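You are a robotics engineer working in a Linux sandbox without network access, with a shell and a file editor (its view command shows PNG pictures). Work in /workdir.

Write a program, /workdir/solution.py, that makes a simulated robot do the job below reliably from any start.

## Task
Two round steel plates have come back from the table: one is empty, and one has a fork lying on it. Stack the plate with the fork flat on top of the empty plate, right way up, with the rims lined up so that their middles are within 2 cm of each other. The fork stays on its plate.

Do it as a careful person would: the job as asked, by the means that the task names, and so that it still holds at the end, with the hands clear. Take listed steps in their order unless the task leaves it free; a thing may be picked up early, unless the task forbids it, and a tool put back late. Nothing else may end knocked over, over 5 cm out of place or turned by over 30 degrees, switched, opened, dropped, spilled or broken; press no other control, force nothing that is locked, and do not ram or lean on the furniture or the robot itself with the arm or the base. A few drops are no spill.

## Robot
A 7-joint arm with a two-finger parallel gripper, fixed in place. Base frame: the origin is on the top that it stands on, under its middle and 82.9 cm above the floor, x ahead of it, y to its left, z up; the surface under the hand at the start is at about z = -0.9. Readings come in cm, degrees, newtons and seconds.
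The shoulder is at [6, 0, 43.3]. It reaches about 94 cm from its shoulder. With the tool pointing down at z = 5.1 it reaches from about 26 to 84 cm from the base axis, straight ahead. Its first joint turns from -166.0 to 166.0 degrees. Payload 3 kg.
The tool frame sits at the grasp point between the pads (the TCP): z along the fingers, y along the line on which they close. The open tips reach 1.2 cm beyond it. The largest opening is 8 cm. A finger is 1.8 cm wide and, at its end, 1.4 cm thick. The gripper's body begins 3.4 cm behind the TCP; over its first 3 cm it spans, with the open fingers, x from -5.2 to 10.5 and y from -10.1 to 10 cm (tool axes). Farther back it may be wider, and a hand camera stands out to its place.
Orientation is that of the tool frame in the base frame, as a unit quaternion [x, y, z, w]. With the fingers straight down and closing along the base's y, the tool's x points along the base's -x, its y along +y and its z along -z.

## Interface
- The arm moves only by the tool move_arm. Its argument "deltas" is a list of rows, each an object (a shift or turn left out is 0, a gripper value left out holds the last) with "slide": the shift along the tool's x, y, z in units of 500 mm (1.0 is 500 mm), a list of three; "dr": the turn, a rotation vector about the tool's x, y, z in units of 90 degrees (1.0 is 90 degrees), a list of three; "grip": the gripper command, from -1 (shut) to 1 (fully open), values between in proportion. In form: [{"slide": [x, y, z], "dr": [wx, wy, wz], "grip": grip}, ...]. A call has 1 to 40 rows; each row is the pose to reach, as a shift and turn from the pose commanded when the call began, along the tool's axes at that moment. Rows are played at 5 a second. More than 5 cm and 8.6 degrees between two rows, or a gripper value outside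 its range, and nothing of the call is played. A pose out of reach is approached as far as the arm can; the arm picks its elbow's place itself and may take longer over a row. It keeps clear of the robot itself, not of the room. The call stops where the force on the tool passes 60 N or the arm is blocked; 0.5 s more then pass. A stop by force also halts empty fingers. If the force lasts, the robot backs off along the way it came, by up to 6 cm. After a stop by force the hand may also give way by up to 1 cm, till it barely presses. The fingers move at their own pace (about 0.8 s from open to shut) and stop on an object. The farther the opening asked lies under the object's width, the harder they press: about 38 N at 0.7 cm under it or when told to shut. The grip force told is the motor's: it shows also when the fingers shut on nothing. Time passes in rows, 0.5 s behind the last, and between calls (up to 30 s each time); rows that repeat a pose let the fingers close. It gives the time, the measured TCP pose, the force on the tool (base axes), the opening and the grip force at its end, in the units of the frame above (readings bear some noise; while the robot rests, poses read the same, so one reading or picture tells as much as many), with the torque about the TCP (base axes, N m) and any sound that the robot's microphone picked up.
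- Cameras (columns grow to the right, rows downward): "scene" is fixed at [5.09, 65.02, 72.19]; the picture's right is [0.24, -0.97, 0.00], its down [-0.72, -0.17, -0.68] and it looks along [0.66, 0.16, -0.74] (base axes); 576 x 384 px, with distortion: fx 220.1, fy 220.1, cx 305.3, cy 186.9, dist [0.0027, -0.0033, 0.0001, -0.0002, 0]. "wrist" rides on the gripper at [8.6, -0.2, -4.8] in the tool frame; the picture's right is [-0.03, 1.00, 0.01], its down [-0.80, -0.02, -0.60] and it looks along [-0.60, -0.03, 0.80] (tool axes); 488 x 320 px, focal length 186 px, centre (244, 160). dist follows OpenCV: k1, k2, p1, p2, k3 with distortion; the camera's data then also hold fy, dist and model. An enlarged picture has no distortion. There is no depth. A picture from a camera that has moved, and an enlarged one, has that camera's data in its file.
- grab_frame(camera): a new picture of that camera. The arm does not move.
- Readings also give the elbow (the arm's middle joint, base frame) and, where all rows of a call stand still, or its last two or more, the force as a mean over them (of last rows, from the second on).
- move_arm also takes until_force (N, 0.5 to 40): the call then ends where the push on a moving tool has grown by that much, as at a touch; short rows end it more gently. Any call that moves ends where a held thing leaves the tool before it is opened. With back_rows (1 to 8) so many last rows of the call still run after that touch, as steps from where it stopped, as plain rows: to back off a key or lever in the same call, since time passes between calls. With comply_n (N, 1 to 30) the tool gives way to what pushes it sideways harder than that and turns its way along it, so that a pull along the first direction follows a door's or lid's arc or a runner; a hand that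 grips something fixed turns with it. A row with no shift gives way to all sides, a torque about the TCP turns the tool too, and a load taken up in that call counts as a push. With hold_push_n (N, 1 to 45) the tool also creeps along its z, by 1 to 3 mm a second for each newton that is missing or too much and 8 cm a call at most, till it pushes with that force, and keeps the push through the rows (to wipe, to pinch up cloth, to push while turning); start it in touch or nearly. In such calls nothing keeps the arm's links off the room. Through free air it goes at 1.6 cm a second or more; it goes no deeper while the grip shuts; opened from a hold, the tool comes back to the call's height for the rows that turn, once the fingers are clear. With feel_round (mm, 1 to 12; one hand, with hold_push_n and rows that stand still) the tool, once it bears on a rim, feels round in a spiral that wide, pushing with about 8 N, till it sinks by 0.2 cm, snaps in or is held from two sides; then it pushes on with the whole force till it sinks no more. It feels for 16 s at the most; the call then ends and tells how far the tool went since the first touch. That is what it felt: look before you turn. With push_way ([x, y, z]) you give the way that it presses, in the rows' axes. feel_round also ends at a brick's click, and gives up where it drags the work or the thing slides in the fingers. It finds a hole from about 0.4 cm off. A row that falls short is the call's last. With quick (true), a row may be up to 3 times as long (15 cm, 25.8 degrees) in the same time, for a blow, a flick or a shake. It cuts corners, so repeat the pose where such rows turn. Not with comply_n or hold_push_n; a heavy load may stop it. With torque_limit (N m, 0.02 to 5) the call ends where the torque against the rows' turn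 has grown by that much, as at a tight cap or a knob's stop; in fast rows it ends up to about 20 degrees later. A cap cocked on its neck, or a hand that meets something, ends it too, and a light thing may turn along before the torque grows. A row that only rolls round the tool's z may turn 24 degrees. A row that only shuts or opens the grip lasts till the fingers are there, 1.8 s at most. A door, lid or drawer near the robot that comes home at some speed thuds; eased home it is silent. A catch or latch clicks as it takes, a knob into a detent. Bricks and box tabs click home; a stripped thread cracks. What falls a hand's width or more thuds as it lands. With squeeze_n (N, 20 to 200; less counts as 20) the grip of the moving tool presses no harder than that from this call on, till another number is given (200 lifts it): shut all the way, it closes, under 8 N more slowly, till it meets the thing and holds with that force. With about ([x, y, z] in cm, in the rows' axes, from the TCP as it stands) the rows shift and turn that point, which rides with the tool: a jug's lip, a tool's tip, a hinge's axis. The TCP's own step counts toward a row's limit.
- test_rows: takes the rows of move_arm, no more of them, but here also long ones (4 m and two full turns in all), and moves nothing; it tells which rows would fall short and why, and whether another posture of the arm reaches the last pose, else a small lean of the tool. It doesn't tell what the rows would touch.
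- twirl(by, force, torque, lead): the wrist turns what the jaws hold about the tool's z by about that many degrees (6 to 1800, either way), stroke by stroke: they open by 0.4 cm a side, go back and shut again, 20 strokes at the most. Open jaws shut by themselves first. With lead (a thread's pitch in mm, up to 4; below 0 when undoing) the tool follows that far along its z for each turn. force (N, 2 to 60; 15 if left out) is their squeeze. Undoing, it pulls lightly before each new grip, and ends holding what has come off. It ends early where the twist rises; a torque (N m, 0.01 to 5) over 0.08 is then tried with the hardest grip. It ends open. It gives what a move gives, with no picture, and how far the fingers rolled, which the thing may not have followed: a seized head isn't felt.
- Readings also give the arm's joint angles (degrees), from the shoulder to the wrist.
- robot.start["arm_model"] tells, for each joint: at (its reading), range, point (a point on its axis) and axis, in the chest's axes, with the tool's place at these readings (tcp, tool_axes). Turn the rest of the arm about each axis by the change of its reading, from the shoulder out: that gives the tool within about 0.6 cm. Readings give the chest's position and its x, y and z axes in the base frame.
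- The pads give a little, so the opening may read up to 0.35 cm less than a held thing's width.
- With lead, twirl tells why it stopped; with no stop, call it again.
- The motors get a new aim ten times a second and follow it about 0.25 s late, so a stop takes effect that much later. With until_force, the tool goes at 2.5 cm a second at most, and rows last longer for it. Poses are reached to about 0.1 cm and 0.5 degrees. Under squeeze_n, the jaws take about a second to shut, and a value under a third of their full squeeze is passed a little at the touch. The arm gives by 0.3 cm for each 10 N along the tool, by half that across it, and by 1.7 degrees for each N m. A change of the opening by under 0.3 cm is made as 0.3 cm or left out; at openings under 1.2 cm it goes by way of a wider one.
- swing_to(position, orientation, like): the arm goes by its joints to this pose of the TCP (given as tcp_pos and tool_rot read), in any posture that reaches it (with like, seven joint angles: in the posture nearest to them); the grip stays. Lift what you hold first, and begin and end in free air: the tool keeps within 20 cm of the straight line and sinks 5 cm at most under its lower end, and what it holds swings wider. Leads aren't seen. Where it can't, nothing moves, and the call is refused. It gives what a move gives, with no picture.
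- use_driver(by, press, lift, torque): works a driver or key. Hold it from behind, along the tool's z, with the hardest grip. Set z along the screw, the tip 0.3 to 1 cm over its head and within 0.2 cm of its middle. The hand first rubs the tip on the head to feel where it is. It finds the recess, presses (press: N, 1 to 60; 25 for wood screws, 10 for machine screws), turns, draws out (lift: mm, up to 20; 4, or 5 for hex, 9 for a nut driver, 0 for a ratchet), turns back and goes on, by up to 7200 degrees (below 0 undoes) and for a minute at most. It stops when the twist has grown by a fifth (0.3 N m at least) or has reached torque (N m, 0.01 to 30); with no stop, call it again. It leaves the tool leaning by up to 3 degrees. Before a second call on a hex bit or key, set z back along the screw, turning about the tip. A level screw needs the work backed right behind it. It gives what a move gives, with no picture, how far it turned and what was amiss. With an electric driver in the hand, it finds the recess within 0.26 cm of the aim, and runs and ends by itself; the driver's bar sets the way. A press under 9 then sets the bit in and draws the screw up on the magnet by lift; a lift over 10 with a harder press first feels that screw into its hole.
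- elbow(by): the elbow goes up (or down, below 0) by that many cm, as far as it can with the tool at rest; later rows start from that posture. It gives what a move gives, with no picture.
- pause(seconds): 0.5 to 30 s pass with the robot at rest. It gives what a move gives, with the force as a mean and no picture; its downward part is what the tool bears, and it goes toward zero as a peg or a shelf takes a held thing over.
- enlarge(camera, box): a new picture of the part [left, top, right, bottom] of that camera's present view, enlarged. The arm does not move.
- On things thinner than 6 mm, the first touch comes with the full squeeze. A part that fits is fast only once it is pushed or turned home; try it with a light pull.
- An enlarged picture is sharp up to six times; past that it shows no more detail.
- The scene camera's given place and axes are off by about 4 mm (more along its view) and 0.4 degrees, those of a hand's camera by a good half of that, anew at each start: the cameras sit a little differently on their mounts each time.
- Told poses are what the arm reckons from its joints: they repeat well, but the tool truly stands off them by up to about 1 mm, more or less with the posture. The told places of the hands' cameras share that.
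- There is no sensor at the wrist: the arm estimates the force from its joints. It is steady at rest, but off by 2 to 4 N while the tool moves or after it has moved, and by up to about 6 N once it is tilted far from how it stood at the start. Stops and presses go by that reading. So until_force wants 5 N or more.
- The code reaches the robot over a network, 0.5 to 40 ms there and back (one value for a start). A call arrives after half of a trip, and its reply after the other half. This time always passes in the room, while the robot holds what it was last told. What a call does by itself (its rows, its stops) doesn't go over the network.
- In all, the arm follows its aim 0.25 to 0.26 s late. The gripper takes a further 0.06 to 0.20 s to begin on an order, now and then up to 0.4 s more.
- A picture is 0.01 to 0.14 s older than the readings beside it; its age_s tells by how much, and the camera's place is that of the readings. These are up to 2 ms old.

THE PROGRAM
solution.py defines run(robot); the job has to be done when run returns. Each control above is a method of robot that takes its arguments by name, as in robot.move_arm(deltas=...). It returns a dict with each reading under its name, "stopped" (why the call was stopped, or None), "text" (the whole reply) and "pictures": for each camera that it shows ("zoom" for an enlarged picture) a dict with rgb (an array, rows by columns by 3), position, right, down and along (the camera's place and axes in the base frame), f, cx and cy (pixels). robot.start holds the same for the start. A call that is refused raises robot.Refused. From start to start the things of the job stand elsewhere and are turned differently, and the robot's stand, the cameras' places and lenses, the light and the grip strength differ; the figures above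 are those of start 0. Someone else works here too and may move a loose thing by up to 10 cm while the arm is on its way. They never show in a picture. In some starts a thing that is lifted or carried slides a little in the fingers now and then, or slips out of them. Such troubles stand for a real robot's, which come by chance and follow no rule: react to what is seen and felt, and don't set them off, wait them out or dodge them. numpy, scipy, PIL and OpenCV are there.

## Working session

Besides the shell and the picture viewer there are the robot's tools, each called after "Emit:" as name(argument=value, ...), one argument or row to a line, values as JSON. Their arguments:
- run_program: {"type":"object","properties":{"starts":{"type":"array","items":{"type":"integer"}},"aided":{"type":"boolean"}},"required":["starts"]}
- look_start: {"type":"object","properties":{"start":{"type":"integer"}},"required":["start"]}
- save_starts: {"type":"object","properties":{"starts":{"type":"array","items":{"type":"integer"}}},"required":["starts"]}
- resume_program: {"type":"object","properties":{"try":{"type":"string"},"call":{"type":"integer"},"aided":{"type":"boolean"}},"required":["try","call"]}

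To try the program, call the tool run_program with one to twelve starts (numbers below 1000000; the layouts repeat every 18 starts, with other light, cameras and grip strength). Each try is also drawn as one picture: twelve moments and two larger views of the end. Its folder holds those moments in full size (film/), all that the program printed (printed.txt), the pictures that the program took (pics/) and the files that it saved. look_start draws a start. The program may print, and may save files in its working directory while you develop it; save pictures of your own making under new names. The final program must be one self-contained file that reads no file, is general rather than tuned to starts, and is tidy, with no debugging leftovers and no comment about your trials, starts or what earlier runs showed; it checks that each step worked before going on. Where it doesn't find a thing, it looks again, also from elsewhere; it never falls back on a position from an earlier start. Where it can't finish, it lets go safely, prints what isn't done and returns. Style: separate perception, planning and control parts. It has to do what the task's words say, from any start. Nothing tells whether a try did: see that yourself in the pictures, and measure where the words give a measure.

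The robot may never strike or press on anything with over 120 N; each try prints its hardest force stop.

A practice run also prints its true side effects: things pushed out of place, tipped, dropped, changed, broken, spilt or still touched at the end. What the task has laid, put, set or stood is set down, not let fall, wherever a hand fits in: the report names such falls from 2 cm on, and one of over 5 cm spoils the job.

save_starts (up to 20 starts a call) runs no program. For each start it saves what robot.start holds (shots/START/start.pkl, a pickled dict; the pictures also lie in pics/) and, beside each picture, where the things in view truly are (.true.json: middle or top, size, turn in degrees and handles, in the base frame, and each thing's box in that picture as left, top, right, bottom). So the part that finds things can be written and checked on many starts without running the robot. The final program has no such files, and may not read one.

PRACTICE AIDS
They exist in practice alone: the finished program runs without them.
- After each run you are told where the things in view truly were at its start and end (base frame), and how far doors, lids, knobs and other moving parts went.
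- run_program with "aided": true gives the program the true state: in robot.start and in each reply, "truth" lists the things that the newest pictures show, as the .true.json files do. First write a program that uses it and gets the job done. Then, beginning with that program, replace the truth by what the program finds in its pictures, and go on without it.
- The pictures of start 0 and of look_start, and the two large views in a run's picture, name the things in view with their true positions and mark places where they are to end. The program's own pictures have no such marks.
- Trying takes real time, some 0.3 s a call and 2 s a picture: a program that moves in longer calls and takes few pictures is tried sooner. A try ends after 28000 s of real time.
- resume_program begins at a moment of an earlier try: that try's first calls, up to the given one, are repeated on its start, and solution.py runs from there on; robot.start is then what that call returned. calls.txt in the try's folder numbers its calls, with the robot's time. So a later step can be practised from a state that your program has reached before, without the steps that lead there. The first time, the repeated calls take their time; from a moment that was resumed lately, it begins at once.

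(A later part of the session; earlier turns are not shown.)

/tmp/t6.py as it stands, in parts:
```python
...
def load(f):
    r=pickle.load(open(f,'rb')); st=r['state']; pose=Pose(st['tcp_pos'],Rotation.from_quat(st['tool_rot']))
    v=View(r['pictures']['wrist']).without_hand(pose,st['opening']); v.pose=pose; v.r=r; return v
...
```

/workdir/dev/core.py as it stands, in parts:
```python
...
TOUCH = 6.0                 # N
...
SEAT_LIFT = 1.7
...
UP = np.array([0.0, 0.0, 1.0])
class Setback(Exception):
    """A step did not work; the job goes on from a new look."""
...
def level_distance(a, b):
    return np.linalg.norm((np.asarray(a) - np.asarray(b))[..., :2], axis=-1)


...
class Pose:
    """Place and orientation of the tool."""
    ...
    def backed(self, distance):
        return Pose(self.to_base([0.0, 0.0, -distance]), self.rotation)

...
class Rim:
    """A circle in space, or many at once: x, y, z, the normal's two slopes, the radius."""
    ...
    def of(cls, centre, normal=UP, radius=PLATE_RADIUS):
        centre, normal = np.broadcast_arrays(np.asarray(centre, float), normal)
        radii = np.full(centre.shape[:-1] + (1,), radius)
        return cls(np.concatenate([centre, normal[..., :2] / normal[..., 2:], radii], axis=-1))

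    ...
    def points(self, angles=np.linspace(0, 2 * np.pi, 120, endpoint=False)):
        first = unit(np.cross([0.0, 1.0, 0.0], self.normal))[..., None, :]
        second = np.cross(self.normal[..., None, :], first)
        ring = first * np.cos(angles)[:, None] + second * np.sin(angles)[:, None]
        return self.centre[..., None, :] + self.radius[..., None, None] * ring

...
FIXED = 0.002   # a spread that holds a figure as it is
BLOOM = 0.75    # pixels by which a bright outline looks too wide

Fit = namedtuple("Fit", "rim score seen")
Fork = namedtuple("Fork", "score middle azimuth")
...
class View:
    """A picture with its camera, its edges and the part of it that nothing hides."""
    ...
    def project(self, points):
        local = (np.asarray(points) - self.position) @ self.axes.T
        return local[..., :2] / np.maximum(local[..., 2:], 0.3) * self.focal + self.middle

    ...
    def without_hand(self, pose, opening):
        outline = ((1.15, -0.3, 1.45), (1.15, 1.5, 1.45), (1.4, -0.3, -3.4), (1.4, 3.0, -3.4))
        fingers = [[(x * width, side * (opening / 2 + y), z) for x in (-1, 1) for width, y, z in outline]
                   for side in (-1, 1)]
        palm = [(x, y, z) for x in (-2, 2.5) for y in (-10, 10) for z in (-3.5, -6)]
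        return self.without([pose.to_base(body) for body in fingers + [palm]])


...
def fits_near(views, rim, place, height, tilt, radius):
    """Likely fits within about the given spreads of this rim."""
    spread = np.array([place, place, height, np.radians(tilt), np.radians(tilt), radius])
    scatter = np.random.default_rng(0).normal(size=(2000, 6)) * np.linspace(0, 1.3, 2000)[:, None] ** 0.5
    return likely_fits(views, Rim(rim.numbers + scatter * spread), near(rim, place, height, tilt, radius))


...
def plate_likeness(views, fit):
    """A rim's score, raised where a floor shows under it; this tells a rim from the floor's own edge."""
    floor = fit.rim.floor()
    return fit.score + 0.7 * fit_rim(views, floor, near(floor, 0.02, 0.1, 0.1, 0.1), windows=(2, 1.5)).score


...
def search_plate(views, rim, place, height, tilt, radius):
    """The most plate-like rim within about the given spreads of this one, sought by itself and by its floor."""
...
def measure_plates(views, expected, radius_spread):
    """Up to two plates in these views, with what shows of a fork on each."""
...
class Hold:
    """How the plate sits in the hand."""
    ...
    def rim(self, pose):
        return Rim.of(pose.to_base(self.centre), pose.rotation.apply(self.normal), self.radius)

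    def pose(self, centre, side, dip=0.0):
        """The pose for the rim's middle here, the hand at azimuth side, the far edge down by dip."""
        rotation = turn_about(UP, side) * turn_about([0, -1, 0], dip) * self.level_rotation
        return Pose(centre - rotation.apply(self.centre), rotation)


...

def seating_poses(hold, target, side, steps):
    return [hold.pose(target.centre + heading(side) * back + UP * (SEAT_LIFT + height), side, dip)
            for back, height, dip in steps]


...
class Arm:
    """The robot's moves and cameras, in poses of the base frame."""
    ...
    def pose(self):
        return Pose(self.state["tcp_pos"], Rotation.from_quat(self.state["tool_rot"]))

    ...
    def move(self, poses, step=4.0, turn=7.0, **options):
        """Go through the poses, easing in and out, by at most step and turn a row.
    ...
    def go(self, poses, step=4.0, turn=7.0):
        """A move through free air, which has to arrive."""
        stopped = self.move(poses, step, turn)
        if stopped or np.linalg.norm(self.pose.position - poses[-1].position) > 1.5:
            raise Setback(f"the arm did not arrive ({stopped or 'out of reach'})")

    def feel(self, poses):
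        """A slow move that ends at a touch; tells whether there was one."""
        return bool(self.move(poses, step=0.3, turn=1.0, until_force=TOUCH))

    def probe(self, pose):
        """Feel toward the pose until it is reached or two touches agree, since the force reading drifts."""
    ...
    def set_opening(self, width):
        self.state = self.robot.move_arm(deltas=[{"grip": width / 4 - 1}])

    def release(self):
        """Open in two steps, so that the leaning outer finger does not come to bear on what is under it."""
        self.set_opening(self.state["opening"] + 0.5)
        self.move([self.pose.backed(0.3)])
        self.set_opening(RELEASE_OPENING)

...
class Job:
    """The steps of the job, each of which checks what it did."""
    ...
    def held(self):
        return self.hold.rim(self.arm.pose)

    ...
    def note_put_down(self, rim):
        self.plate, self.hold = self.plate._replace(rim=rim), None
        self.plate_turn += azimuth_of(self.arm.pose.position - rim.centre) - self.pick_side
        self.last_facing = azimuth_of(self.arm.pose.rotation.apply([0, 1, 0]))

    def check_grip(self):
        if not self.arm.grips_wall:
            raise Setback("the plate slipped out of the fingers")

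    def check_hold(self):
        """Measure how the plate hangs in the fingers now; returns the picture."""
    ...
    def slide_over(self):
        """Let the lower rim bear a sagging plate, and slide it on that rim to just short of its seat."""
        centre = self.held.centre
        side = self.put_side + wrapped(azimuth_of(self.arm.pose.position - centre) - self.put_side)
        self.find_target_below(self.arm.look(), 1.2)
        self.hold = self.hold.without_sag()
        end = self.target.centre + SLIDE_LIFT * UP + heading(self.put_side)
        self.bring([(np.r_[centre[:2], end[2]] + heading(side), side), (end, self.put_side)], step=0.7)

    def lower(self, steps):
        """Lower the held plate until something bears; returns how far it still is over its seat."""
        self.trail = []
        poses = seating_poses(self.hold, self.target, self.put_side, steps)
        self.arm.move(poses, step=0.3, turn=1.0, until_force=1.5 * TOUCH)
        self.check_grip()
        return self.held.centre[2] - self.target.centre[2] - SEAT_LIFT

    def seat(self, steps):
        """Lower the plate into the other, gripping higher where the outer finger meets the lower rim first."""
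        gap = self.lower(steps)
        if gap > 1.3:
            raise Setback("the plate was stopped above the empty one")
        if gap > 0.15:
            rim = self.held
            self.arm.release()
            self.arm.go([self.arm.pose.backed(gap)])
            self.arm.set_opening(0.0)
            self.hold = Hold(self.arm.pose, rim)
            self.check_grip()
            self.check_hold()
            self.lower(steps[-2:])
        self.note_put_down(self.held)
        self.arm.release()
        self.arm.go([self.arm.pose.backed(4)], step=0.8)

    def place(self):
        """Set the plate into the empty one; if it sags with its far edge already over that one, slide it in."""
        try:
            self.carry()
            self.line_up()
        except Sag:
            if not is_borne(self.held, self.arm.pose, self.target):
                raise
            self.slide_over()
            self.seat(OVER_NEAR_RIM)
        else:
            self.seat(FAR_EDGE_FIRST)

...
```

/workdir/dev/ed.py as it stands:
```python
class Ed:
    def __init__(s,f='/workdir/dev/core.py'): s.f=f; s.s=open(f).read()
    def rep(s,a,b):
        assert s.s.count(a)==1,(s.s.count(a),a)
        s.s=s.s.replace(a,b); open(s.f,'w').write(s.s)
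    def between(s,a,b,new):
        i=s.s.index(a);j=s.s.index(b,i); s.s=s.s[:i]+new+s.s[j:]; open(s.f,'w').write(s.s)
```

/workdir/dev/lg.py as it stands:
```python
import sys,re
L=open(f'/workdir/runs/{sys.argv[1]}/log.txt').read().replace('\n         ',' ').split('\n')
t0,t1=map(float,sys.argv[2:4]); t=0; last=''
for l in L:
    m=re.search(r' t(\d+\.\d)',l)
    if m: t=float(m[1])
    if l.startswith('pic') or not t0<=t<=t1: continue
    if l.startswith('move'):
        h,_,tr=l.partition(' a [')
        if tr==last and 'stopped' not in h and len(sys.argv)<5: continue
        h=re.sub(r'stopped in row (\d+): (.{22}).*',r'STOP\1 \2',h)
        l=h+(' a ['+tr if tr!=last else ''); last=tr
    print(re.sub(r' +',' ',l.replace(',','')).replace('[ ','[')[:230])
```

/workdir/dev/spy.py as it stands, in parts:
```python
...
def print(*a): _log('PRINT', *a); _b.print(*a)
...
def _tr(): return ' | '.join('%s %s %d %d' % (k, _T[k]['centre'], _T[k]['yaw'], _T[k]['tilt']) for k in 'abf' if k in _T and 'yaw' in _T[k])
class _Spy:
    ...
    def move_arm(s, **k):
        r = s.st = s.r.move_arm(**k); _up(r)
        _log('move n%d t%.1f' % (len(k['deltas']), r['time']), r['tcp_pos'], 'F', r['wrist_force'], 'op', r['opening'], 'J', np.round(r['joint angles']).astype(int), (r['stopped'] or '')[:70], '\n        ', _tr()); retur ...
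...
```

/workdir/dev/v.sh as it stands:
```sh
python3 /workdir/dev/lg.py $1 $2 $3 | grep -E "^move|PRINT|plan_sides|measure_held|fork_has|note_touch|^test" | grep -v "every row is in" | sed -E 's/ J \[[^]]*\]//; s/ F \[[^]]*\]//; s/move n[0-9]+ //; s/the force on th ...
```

```bash
cd /workdir && cat > dev/shallow.py <<'E'

_bring = Job.bring
_DROPS = {}
def _dropping(self, stations, step=2.0):
    if 'D' not in _DROPS:
        _DROPS['D'] = np.random.default_rng(int(self.robot.start['pictures']['scene']['rgb'].sum())).uniform(*_RANGE)
    d = [level_distance(c, self.target.centre) for c, _ in stations]
    if not _DROPS.get('done') and len(stations) > 1 and min(d) < _DROPS['D']:
        _DROPS['done'] = True
        k = [x < _DROPS['D'] for x in d].index(True)
        _bring(self, stations[:k + 1], step)
        self.arm.set_opening(1.3); self.arm.go([self.arm.pose.backed(0.45)]); self.arm.state = self.robot.move_arm(deltas=[{"grip": -1}], squeeze_n=20)
        print('DROP %.1f' % _DROPS['D'], _tr(), self.arm.state['opening'])
        return _bring(self, stations[k:] if self.arm.grips_wall else [stations[k]], step)
    return _bring(self, stations, step)
Job.bring = _dropping
_rel = Arm.release
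def _release(self):
    _rel(self); self.state = self.robot.move_arm(deltas=[{}], squeeze_n=200)
Arm.release = _release
E
(cat dev/core.py dev/spy.py dev/shallow.py; echo "_RANGE=(0.1,9)") > solution.py
```

```text
(no output)
```

Emit:
run_program(
  starts=[32,108,123,3,7],
  aided=true,
)

```text
start 32: the program ran to its end; ended at 135 s after 95 calls; force stops 0; side effects: none; picture: runs/025_start32/film.png
truly, at the start (base frame, cm): steel plate middle [52.8, 5.3, 0.8], turned -174.0 degrees; steel plate middle [92.5, -6.8, 0.8], turned -4.0 degrees; fork middle [52.8, 5.3, 1.1], turned -174.0 degrees; tea strainer middle [51.4, -10.9, 1.9], turned -174.0 degrees; steel tumbler middle [33.7, -15.2, 4.2], turned -174.0 degrees; small steel bowl middle [69.1, -5.5, 1.6], turned -145.0 degrees; tea pan middle [51.0, -24.0, 4.5], turned 169.0 degrees
truly, at the end (base frame, cm): steel plate middle [92.2, -6.0, 2.5], turned -111.0 degrees; steel plate middle [92.1, -5.9, 0.8], turned -3.0 degrees; fork middle [91.4, -5.1, 2.7], turned -104.0 degrees; small steel bowl middle [69.1, -5.5, 1.6], turned -145.0 degrees; blender speed dial middle [93.6, -31.6, 8.0], turned to 0.0 degrees (shut 0.0, open 120.0); blender jug middle [92.0, -41.0, 24.8], turned -174.0 degrees; rice cooker heat dial middle [65.6, -32.9, 4.8], turned to 210.0 degrees (shut 210.0, open 0.0); blender lid middle [94.5, -40.8, 35.8], turned -174.0 degrees; rice cooker lid middle [66.7, -43.9, 17.3], turned -174.0 degrees; tea pan middle [51.0, -24.0, 4.5], turned 169.0 degrees; blender middle [94.5, -40.8, 7.1], turned -174.0 degrees; kitchen spray bottle middle [113.2, -26.0, 10.8], turned -173.0 degrees; rice cooker middle [66.7, -43.9, 7.2], turned -174.0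 degrees; kitchen spray bottle trigger middle [116.3, -25.7, 17.6], turned to -0.0 degrees (shut 0.0, open 20.0); top left drawer unit drawer middle [73.8, -5.0, -13.3], slid to 0.0 (shut 0.0, open 47.5); tea strainer middle [51.4, -10.9, 1.9], turned -174.0 degrees
truly, parts that move: blender speed dial turns from 0 (shut) to 120 (open) degrees: 0 at the start, 0 to 0 on the way, 0 at the end; rice cooker heat dial turns from 210 (shut) to 0 (open) degrees: 210 at the start, 210 to 210 on the way, 210 at the end; top left drawer unit drawer slides from 0 (shut) to 475 (open) mm: 0 at the start, 0 to 0 on the way, 0 at the end; second left drawer unit drawer slides from 0 (shut) to 475 (open) mm: 0 at the start, 0 to 0 on the way, 0 at the end; kitchen spray bottle trigger turns from 0 (shut) to 20 (open) degrees: -0 at the start, -0 to -0 on the way, -0 at the end
DROP 0.7 a [92.9, -7.0, 2.3] -111 4 | b [92.7, -6.8, 0.8] -4 0 | f [92.9, -6.9, 2.5] -109 4 0.0
Setback: the plate slipped out of the fingers.
The plates are stacked: middles 0.1 cm apart, tilt 0.4 degrees.
TRUE [ 0.1 -0.1  1.7] tilt 0 fork [-0.8  0.9  0.2]

start 108: the program ran to its end; ended at 304 s after 227 calls; force stops 0; side effects: none; picture: runs/025_start108/film.png
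truly, at the start (base frame, cm): steel plate middle [33.2, 36.9, 0.3], turned -131.0 degrees; steel plate middle [72.2, 51.2, 0.3], turned -63.0 degrees; tea strainer middle [43.4, 24.2, 1.5], turned -131.0 degrees; tea pan middle [53.7, 14.7, 4.0], turned -134.0 degrees; steel tumbler middle [31.3, 14.3, 3.7], turned -121.0 degrees; rice tin lid middle [58.3, -2.6, 8.6], turned -80.0 degrees; rice cooker heat dial middle [68.8, 18.1, 4.3], turned to 210.0 degrees (shut 210.0, open 0.0); steel tumbler middle [30.5, -0.4, 3.7], turned -119.0 degrees; rice tin middle [58.3, -2.6, 4.1], turned -80.0 degrees; small steel bowl middle [55.5, 36.0, 1.1], turned -117.0 degrees; lump of jaggery middle [41.4, -4.9, 0.8], turned -139.0 degrees; rice cooker lid middle [77.2, 10.9, 16.8], turned -131.0 degrees; lump of jaggery middle [45.2, -5.5, 0.7], turned -150.0 degrees; fork middle [33.2, 36.9, 0.6], turned -131.0 degrees; jaggery bowl middle [43.1, -7.1, 0.9], turned -165.0 degrees; lump of jaggery middle [40.9, -8.6, 1.0], turned -152.0 degrees
truly, at the end (base frame, cm): steel plate middle [72.3, 50.8, 2.0], turned -132.0 degrees; steel plate middle [72.4, 50.7, 0.3], turned -62.0 degrees; fork middle [72.8, 50.6, 2.2], turned -130.0 degrees; small steel bowl middle [55.5, 36.0, 1.1], turned -117.0 degrees; sponge middle [71.0, 80.1, 0.7]; blender speed dial middle [88.2, 38.3, 7.6], turned to 0.0 degrees (shut 0.0, open 120.0); top left drawer unit drawer middle [55.5, 44.0, -13.8], slid to 0.0 (shut 0.0, open 47.5); kitchen spray bottle trigger middle [100.1, 58.3, 17.1], turned to -0.0 degrees (shut 0.0, open 20.0); rice cooker heat dial middle [68.8, 18.1, 4.3], turned to 210.0 degrees (shut 210.0, open 0.0); tea pan middle [53.7, 14.7, 4.0], turned -134.0 degrees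; blender jug middle [93.6, 30.4, 24.4], turned -131.0 degrees; dish cloth middle [89.4, 73.4, -0.8], its own corners [[88.4, 90.0, -0.8], [73.2, 73.1, -0.7], [90.1, 57.7, -0.8], [105.3, 74.5, -0.8]], 100% lying open; tea strainer middle [43.4, 24.2, 1.5], turned -131.0 degrees; kitchen spray bottle middle [100.0, 55.2, 10.3], turned -91.0 degrees; blender lid middle [95.2, 32.3, 35.3], turned -131.0 degrees
truly, parts that move: rice cooker heat dial turns from 210 (shut) to 0 (open) degrees: 210 at the start, 210 to 210 on the way, 210 at the end; blender speed dial turns from 0 (shut) to 120 (open) degrees: 0 at the start, 0 to 0 on the way, 0 at the end; kitchen spray bottle trigger turns from 0 (shut) to 20 (open) degrees: -0 at the start, -0 to -0 on the way, -0 at the end; top left drawer unit drawer slides from 0 (shut) to 475 (open) mm: 0 at the start, 0 to 0 on the way, 0 at the end; second left drawer unit drawer slides from 0 (shut) to 475 (open) mm: 0 at the start, 0 to 0 on the way, 0 at the end; top sink unit drawer slides from 0 (shut) to 475 (open) mm: 0 at the start, 0 to 0 on the way, 0 at the end; red gas valve turns from 90 (shut) to 0 (open) degrees: 0 at the start, 0 to 0 on the way, 0 at the end; large burner knob turns from 0 (shut) to 180 (open) degrees: 0 at the start, 0 to 0 on the way, 0 at the end
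DROP 7.9 a [67.2, 54.4, 2.7] -132 5 | b [72.2, 51.2, 0.3] -63 0 | f [67.5, 54.2, 2.9] -131 5 0.29
SLID a [72.2, 51.6, 2.4] -130 1 | b [72.9, 50.9, 0.3] -62 0 | f [72.5, 51.4, 2.6] -128 1
Setback: the plate slipped out of the fingers.
Setback: two plates are not in sight.
Setback: two plates are not in sight.
Setback: two plates are not in sight.
The plates are stacked: middles 0.1 cm apart, tilt 1.8 degrees.
TRUE [-0.1  0.1  1.7] tilt 2 fork [ 0.5 -0.2  0.2]

start 123: the program ran to its end; ended at 110 s after 77 calls; force stops 0; side effects: none; picture: runs/025_start123/film.png
truly, at the start (base frame, cm): steel plate middle [28.4, 29.7, 1.0], turned -128.0 degrees; steel plate middle [65.8, 42.9, 1.0], turned -27.0 degrees; fork middle [28.4, 29.7, 1.3], turned -128.0 degrees
truly, at the end (base frame, cm): steel plate middle [66.2, 43.0, 2.7], turned -124.0 degrees; steel plate middle [66.2, 42.9, 1.0], turned -27.0 degrees; fork middle [66.6, 42.2, 2.9], turned -123.0 degrees; sponge middle [59.0, 77.2, 1.4]; blender speed dial middle [83.3, 33.6, 8.3], turned to 0.0 degrees (shut 0.0, open 120.0); dish cloth middle [82.9, 68.7, -0.1], its own corners [[81.1, 85.2, -0.1], [66.7, 67.7, 0.0], [84.3, 53.0, -0.1], [98.7, 70.5, -0.1]], 100% lying open; blender jug middle [89.0, 25.9, 25.0], turned -128.0 degrees; tea pan middle [50.8, 11.2, 4.7], turned -134.0 degrees; blender middle [90.6, 27.9, 7.3], turned -128.0 degrees
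truly, parts that move: blender speed dial turns from 0 (shut) to 120 (open) degrees: 0 at the start, 0 to 0 on the way, 0 at the end; rice cooker heat dial turns from 210 (shut) to 0 (open) degrees: 210 at the start, 210 to 210 on the way, 210 at the end; blender drive turns from 0 (shut) to 180 (open) degrees: -0 at the start, -0 to -0 on the way, -0 at the end; top left drawer unit drawer slides from 0 (shut) to 475 (open) mm: 0 at the start, 0 to 0 on the way, 0 at the end; second left drawer unit drawer slides from 0 (shut) to 475 (open) mm: 0 at the start, 0 to 0 on the way, 0 at the end; top sink unit drawer slides from 0 (shut) to 475 (open) mm: 0 at the start, 0 to 0 on the way, 0 at the end
DROP 6.3 a [63.2, 47.6, 3.4] -125 6 | b [65.8, 42.9, 1.0] -27 0 | f [63.6, 46.8, 3.5] -124 6 0.32
SLID a [66.1, 43.1, 3.1] -124 1 | b [66.4, 42.5, 1.0] -28 0 | f [66.6, 42.3, 3.3] -123 1
Setback: the plate slipped out of the fingers.
The plates are stacked: middles 0.1 cm apart, tilt 1.9 degrees.
TRUE [0.  0.1 1.7] tilt 2 fork [ 0.4 -0.8  0.2]

start 3: the program ran to its end; ended at 70 s after 53 calls; force stops 0; side effects: none; picture: runs/025_start3/film.png
truly, at the start (base frame, cm): steel plate middle [38.5, 36.2, 0.8], turned -137.0 degrees; steel plate middle [71.6, 47.0, 0.8], turned -42.0 degrees; rice tin lid middle [60.4, -6.7, 9.1], turned -171.0 degrees; steel tumbler middle [35.6, 8.4, 4.2], turned -137.0 degrees; tea pan middle [52.3, 10.6, 4.5], turned -144.0 degrees; rice tin middle [60.4, -6.7, 4.6], turned -171.0 degrees; steel tumbler middle [31.3, -1.1, 4.2], turned -117.0 degrees; lump of jaggery middle [47.1, -8.4, 1.3], turned -151.0 degrees; lump of jaggery middle [43.4, -7.8, 1.3], turned -139.0 degrees; tea strainer middle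 [47.2, 22.5, 1.8], turned -137.0 degrees; jaggery bowl middle [45.0, -10.0, 1.3], turned -165.0 degrees; lump of jaggery middle [42.8, -11.5, 1.4], turned -152.0 degrees; lump of jaggery middle [46.7, -12.1, 1.1], turned -153.0 degrees; rice cooker lid middle [79.2, 5.4, 17.3], turned -137.0 degrees; rice cooker heat dial middle [71.8, 13.5, 4.8], turned to 210.0 degrees (shut 210.0, open 0.0); red gas valve middle [54.2, -29.4, 19.4], turned to 0.0 degrees (shut 90.0, open 0.0)
truly, at the end (base frame, cm): steel plate middle [72.2, 47.0, 2.5], turned -135.0 degrees; steel plate middle [72.2, 46.9, 0.8], turned -42.0 degrees; fork middle [73.2, 46.5, 2.7], turned -133.0 degrees; small steel bowl middle [61.0, 29.4, 1.6], turned -153.0 degrees; sponge middle [75.1, 75.0, 1.2]; top left drawer unit drawer middle [61.5, 40.7, -13.3], slid to 0.0 (shut 0.0, open 47.5); tea strainer middle [47.2, 22.5, 1.8], turned -137.0 degrees; blender speed dial middle [93.3, 31.4, 8.0], turned to 0.0 degrees (shut 0.0, open 120.0); tea pan middle [52.3, 10.6, 4.5], turned -144.0 degrees
truly, parts that move: rice cooker heat dial turns from 210 (shut) to 0 (open) degrees: 210 at the start, 210 to 210 on the way, 210 at the end; red gas valve turns from 90 (shut) to 0 (open) degrees: 0 at the start, 0 to 0 on the way, 0 at the end; blender speed dial turns from 0 (shut) to 120 (open) degrees: 0 at the start, 0 to 0 on the way, 0 at the end; top left drawer unit drawer slides from 0 (shut) to 475 (open) mm: 0 at the start, 0 to 0 on the way, 0 at the end; second left drawer unit drawer slides from 0 (shut) to 475 (open) mm: 0 at the start, 0 to 0 on the way, 0 at the end
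DROP 3.0 a [69.4, 48.7, 2.8] -135 8 | b [71.6, 47.1, 0.8] -42 0 | f [70.4, 48.2, 2.9] -133 8 0.34
SLID a [71.4, 47.4, 2.6] -134 5 | b [72.0, 46.9, 0.8] -42 0 | f [72.4, 46.9, 2.8] -133 5
The plates are stacked: middles 0.1 cm apart, tilt 1.6 degrees.
TRUE [0.  0.1 1.7] tilt 2 fork [ 1.  -0.5  0.2]

start 7: the program ran to its end; ended at 190 s after 143 calls; force stops 0; side effects: none; picture: runs/025_start7/film.png
truly, at the start (base frame, cm): steel plate middle [31.5, 33.0, 0.4], turned -134.0 degrees; steel plate middle [65.7, 47.4, 0.4], turned 51.0 degrees; tea pan middle [48.8, 9.5, 4.1], turned -132.0 degrees; tea strainer middle [40.9, 19.7, 1.7], turned -134.0 degrees; rice cooker heat dial middle [66.0, 12.1, 4.4], turned to 210.0 degrees (shut 210.0, open 0.0); small steel bowl middle [54.4, 30.4, 1.2], turned -169.0 degrees; steel tumbler middle [32.3, 4.6, 3.8], turned -156.0 degrees; rice tin lid middle [52.9, -7.7, 8.7], turned -168.0 degrees; rice cooker lid middle [73.9, 4.5, 16.9], turned -134.0 degrees; fork middle [31.5, 33.0, 0.7], turned -134.0 degrees; rice tin middle [52.9, -7.7, 4.2], turned -168.0 degrees; rice cooker middle [73.9, 4.4, 6.8], turned -134.0 degrees; steel tumbler middle [26.6, -4.1, 3.8], turned -165.0 degrees; lump of jaggery middle [43.4, -10.8, 0.8], turned -142.0 degrees; lump of jaggery middle [39.5, -10.8, 0.9], turned -131.0 degrees; jaggery bowl middle [41.5, -12.7, 1.0], turned -157.0 degrees
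truly, at the end (base frame, cm): steel plate middle [65.8, 47.2, 2.1], turned -115.0 degrees; steel plate middle [65.8, 47.2, 0.4], turned 47.0 degrees; fork middle [65.0, 46.4, 2.3], turned -119.0 degrees; small steel bowl middle [54.4, 30.4, 1.2], turned -169.0 degrees; sponge middle [72.8, 74.3, 0.8]; top left drawer unit drawer middle [54.2, 38.7, -13.7], slid to 0.0 (shut 0.0, open 47.5); blender speed dial middle [86.5, 31.2, 7.7], turned to 0.0 degrees (shut 0.0, open 120.0); dish cloth middle [89.7, 66.2, -0.7], its own corners [[89.6, 82.8, -0.7], [73.5, 66.8, -0.6], [89.5, 50.4, -0.7], [105.6, 66.3, -0.7]], 100% lying open
truly, parts that move: rice cooker heat dial turns from 210 (shut) to 0 (open) degrees: 210 at the start, 210 to 210 on the way, 210 at the end; blender speed dial turns from 0 (shut) to 120 (open) degrees: 0 at the start, 0 to 0 on the way, 0 at the end; top left drawer unit drawer slides from 0 (shut) to 475 (open) mm: 0 at the start, 0 to 0 on the way, 0 at the end; second left drawer unit drawer slides from 0 (shut) to 475 (open) mm: 0 at the start, 0 to 0 on the way, 0 at the end; top sink unit drawer slides from 0 (shut) to 475 (open) mm: 0 at the start, 0 to 0 on the way, 0 at the end
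DROP 4.8 a [63.7, 49.5, 2.5] -122 8 | b [65.6, 47.4, 0.4] 51 0 | f [68.5, 46.5, 2.0] -122 8 0.31
SLID a [65.8, 48.1, 2.3] -122 4 | b [66.0, 47.7, 0.4] 51 0 | f [70.6, 45.1, 2.1] -122 4
Setback: the plate does not lie flat and centred.
The plates are stacked: middles 0.1 cm apart, tilt 1.1 degrees.
TRUE [0.  0.  1.7] tilt 1 fork [-0.8 -0.8  0.2]
```

```bash
cd /workdir && bash dev/v.sh 025_start108 52 66 115; grep -E "measure_plates|PRINT" runs/025_start108/log.txt | tail -n +6 | cut -c18-170; bash dev/v.sh 025_start123 53 68 115 | grep -A6 SLID; echo; bash dev/v.sh 025_start7 50 72 115 | grep -A6 SLID
```

```text
t53.1 [55.48 57.83 5.78] op 1.33 a [67.3 54.4 2.7] -132 5 | b [72.2 51.2 0.3] -63 0 | f [67.5 54.2 2.9] -131 5
t54.0 [55.48 57.82 5.77] op 0.29 a [67.2 54.4 2.7] -132 5 | b [72.2 51.2 0.3] -63 0 | f [67.5 54.2 2.9] -131 5
PRINT DROP 7.9 a [67.2 54.4 2.7] -132 5 | b [72.2 51.2 0.3] -63 0 | f [67.5 54.2 2.9] -131 5 0.29
t55.9 [60.67 54.46 5.41] op 0.29 a [72.4 51.3 2.0] -131 7 | b [72.9 50.9 0.3] -62 0 | f [72.7 51.1 2.2] -130 7
## measure_held erra [-0.7 -0.56 0.53] tilt 8.2/7 q 0.71 depth -0.00
t58.2 [60.26 54.6 4.65] op 0.25 a [72.2 51.6 2.4] -130 1 | b [72.9 50.9 0.3] -62 0 | f [72.5 51.4 2.6] -128 1
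PRINT SLID a [72.2 51.6 2.4] -130 1 | b [72.9 50.9 0.3] -62 0 | f [72.5 51.4 2.6] -128 1
t59.8 [60.64 54.54 4.54] op 0.25 STOP5  a [72.5 51.4 2.3] -131 2 | b [72.9 50.9 0.3] -62 0 | f [72.8 51.2 2.5] -129
t60.7 [60.7 54.51 4.45] op 0.76 a [72.7 51.2 2.1] -131 4 | b [72.9 50.9 0.3] -62 0 | f [73.0 51.0 2.3] -130 4
t61.9 [60.56 54.56 4.72] op 0.76 a [72.5 51.3 2.0] -131 5 | b [72.7 51.0 0.3] -62 0 | f [72.8 51.1 2.2] -130 5
t62.8 [60.57 54.57 4.81] op 1.73 a [72.5 51.3 2.0] -131 5 | b [72.7 51.0 0.3] -62 0 | f [72.8 51.1 2.3] -130 5
PRINT Setback: the plate slipped out of the fingers.
 4.3s []
 3.3s []
o plates are not in sight.
 3.0s []
 2.9s []
o plates are not in sight.
 3.0s []
 3.2s []
o plates are not in sight.
 3.3s ['erra [-0.5  -0.51  0.01] tilt 6.2/5 r 12.53 fork 0.74']
 3.2s []
are stacked: middles 0.1 cm apart, tilt 1.8 degrees.
 0.1  1.7] tilt 2 fork [ 0.5 -0.2  0.2]
PRINT SLID a [66.1 43.1 3.1] -124 1 | b [66.4 42.5 1.0] -28 0 | f [66.6 42.3 3.3] -123 1
t62.6 [56.6 50.79 4.83] op 0.28 STOP5  a [66.2 42.9 2.7] -124 2 | b [66.3 42.9 1.0] -27 0 | f [66.6 42.2 2.9] -123 
t63.5 [56.53 50.83 4.83] op 0.76 a [66.2 43.0 2.7] -124 2 | b [66.2 42.9 1.0] -27 0 | f [66.6 42.2 2.9] -123 2

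PRINT SLID a [65.8 48.1 2.3] -122 4 | b [66.0 47.7 0.4] 51 0 | f [70.6 45.1 2.1] -122 4
t57.0 [54.38 50.21 3.82] op 0.27 a [66.6 48.0 2.1] -121 2 | b [66.5 47.9 0.4] 51 0 | f [71.5 44.9 2.4] -122 2
t57.9 [54.4 50.17 3.79] op 0.75 a [66.6 48.0 2.1] -121 2 | b [66.6 47.8 0.4] 51 0 | f [71.5 44.9 2.4] -122 2
## fork_has_slid True [-3.33 4.23] -3 true [-4.9 3.1] 1
```

```bash
cd /workdir && cat > dev/t22.py <<'E'
import sys,pickle,re,numpy as np,cv2
sys.path.insert(0,'/workdir/dev')
from core import *
np.set_printoptions(precision=2,suppress=True)
d='runs/025_start108'; P=pickle.load(open(d+'/data.pkl','rb'))['P']
ce=float(re.search(r'deeper (\S+)',open(d+'/log.txt').read())[1]); print(ce)
idx=[i for i,p in enumerate(P) if 'look_over' in p['who']][6:]
def V(p):
    st=p['state']; pose=Pose(st['tcp_pos'],Rotation.from_quat(st['tool_rot']))
    v=View(p['pic']); v.position=v.position+pose.rotation.apply([0,0,ce]); return v.without_hand(pose,st['opening'])
for k in (0,3):
    views=[V(P[i]) for i in idx[k:k+3]]
    f=search_plate(views,Rim.of([72.2,51,3.2],UP,12.53),0.8,0.8,4,FIXED)
    print(f.rim.numbers,f.rim.tilt,f.score,f.seen,plate_likeness(views,f))
ims=[]
for i,v in zip(idx[3:6],views):
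    u=v.project(f.rim.points()); c=u.mean(0).astype(int)-90
    im=cv2.resize(np.ascontiguousarray(P[i]['pic']['rgb'][...,::-1]),None,fx=2,fy=2)
    for q in u[::2]: cv2.circle(im,tuple(int(x) for x in np.round(q*2+.5)),1,(0,0,255),-1)
    ims.append(im[2*c[1]:2*c[1]+360,2*c[0]:2*c[0]+360])
h=min(i.shape[0] for i in ims); cv2.imwrite('dev/o21.png',np.hstack([i[:h] for i in ims]))
E
python3 dev/t22.py
```

```text
0.11
[72.06 50.68  3.17  0.02 -0.11 12.53] 6.511966896247127 0.7329527926081586 1.0 1.2390061373894898
[72.06 50.7   3.16  0.02 -0.11 12.53] 6.396014822288878 0.7332895847468497 1.0 1.2479509692144406
```

View /workdir/dev/o21.png

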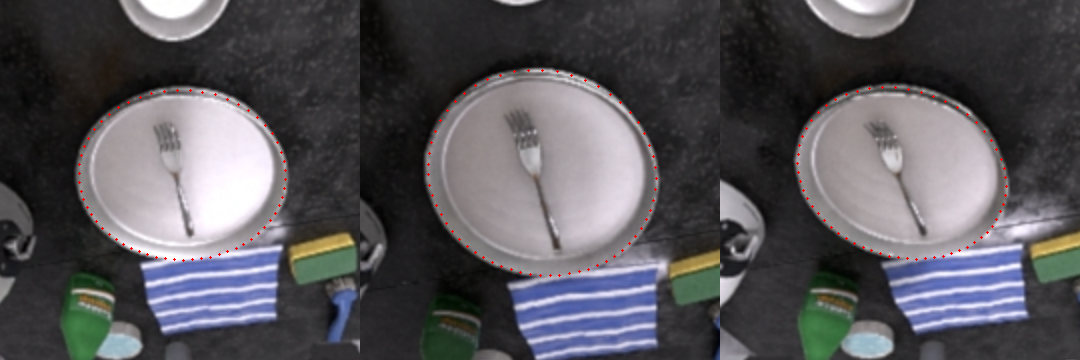

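```bash
cd /workdir/dev && python3 - <<'E'
from ed import *
e=Ed()
e.rep('''            centre = self.held.centre
            self.note_put_down(Rim.of(np.r_[centre[:2], self.target.centre[2] + 0.8], UP, self.hold.radius))
''','''            self.note_put_down(rim_at_rest(self.held, self.target))
''')
e.rep('''def seating_poses(''','''def rim_at_rest(held, target):
    """About where a plate comes to lie that is let go here."""
    overlaps = level_distance(held.centre, target.centre) < 2 * target.radius
    return Rim.of(np.r_[held.centre[:2], target.centre[2] + SEAT_LIFT * overlaps], UP, held.radius)


def seating_poses(''')
e.rep('''        self.arm.move(poses, step=0.3, turn=1.0, until_force=1.5 * TOUCH)
        self.check_grip()
''','''        if self.arm.feel(poses) and self.arm.grips_wall:
            self.arm.probe(poses[-1])
        self.check_grip()
''')
e.rep('''        if gap > 0.15:
''','''        if gap > 0.15 and self.arm.pose.position[2] < self.target.centre[2] + SEAT_LIFT + 0.2:
''')
E
cat >> t22.py <<'E'
for z in (2.3,3.2):
  for k in range(0,len(idx),3):
    views=[V(P[i]) for i in idx[k:k+3]]
    print(z,[(p.rim.centre.round(1).tolist(),round(float(p.rim.tilt),1),round(float(p.fork.score),2)) for p in measure_plates(views,[Rim.of([72.0,50.9,z],UP,12.53),Rim.of([72.4,50.6,1.55],UP,12.53)],FIXED)])
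E
cd .. && python3 dev/t22.py | tail -n +4
```

```text
2.3 []
2.3 []
2.3 []
2.3 []
2.3 []
2.3 []
2.3 []
2.3 []
3.2 [([72.1, 50.7, 3.2], 6.5, 0.73)]
3.2 [([72.1, 50.7, 3.2], 6.4, 0.75)]
3.2 [([72.0, 50.7, 3.2], 6.3, 0.72)]
3.2 [([72.1, 50.7, 3.2], 6.5, 0.74)]
3.2 [([72.0, 50.7, 3.2], 6.3, 0.71)]
3.2 [([72.0, 50.7, 3.2], 6.4, 0.74)]
3.2 [([72.0, 50.7, 3.2], 6.2, 0.74)]
3.2 [([72.0, 50.7, 3.2], 6.5, 0.75)]
```

```bash
cd /workdir/dev && python3 - <<'E'
from ed import *
e=Ed()
e.rep('''        if self.arm.feel(poses) and self.arm.grips_wall:
            self.arm.probe(poses[-1])
''','''        self.arm.move(poses, step=0.3, turn=1.0, until_force=1.5 * TOUCH)
''')
e.between("    def seat(self, steps):","    def place(",'''    def grip_higher(self, distance):
        rim = self.held
        self.arm.release()
        self.arm.go([self.arm.pose.backed(distance)])
        self.arm.set_opening(0.0)
        self.hold = Hold(self.arm.pose, rim)
        self.check_grip()
        self.check_hold()

    def seat(self, steps):
        """Lower the plate into the other, gripping higher where the outer finger meets the lower rim first."""
        gap = self.lower(steps)
        if gap > 1.3:
            raise Setback("the plate was stopped above the empty one")
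        if gap > 0.15:
            if self.arm.pose.position[2] < self.target.centre[2] + SEAT_LIFT + 0.2:
                self.grip_higher(gap)
            self.lower(steps[-2:])
        self.note_put_down(self.held)
        self.arm.release()
        self.arm.go([self.arm.pose.backed(4)], step=0.8)

''')
e.s=e.s.replace("np.random.default_rng(0).normal","DICE.normal")
e.rep('''BLOOM = 0.75    # pixels by which a bright outline looks too wide
''','''BLOOM = 0.75    # pixels by which a bright outline looks too wide
DICE = np.random.default_rng(0)
''')
E
cd .. && (cat dev/core.py dev/spy.py dev/drop.py; echo "_RANGE=(0.1,20)") > solution.py
```

```text
(no output)
```

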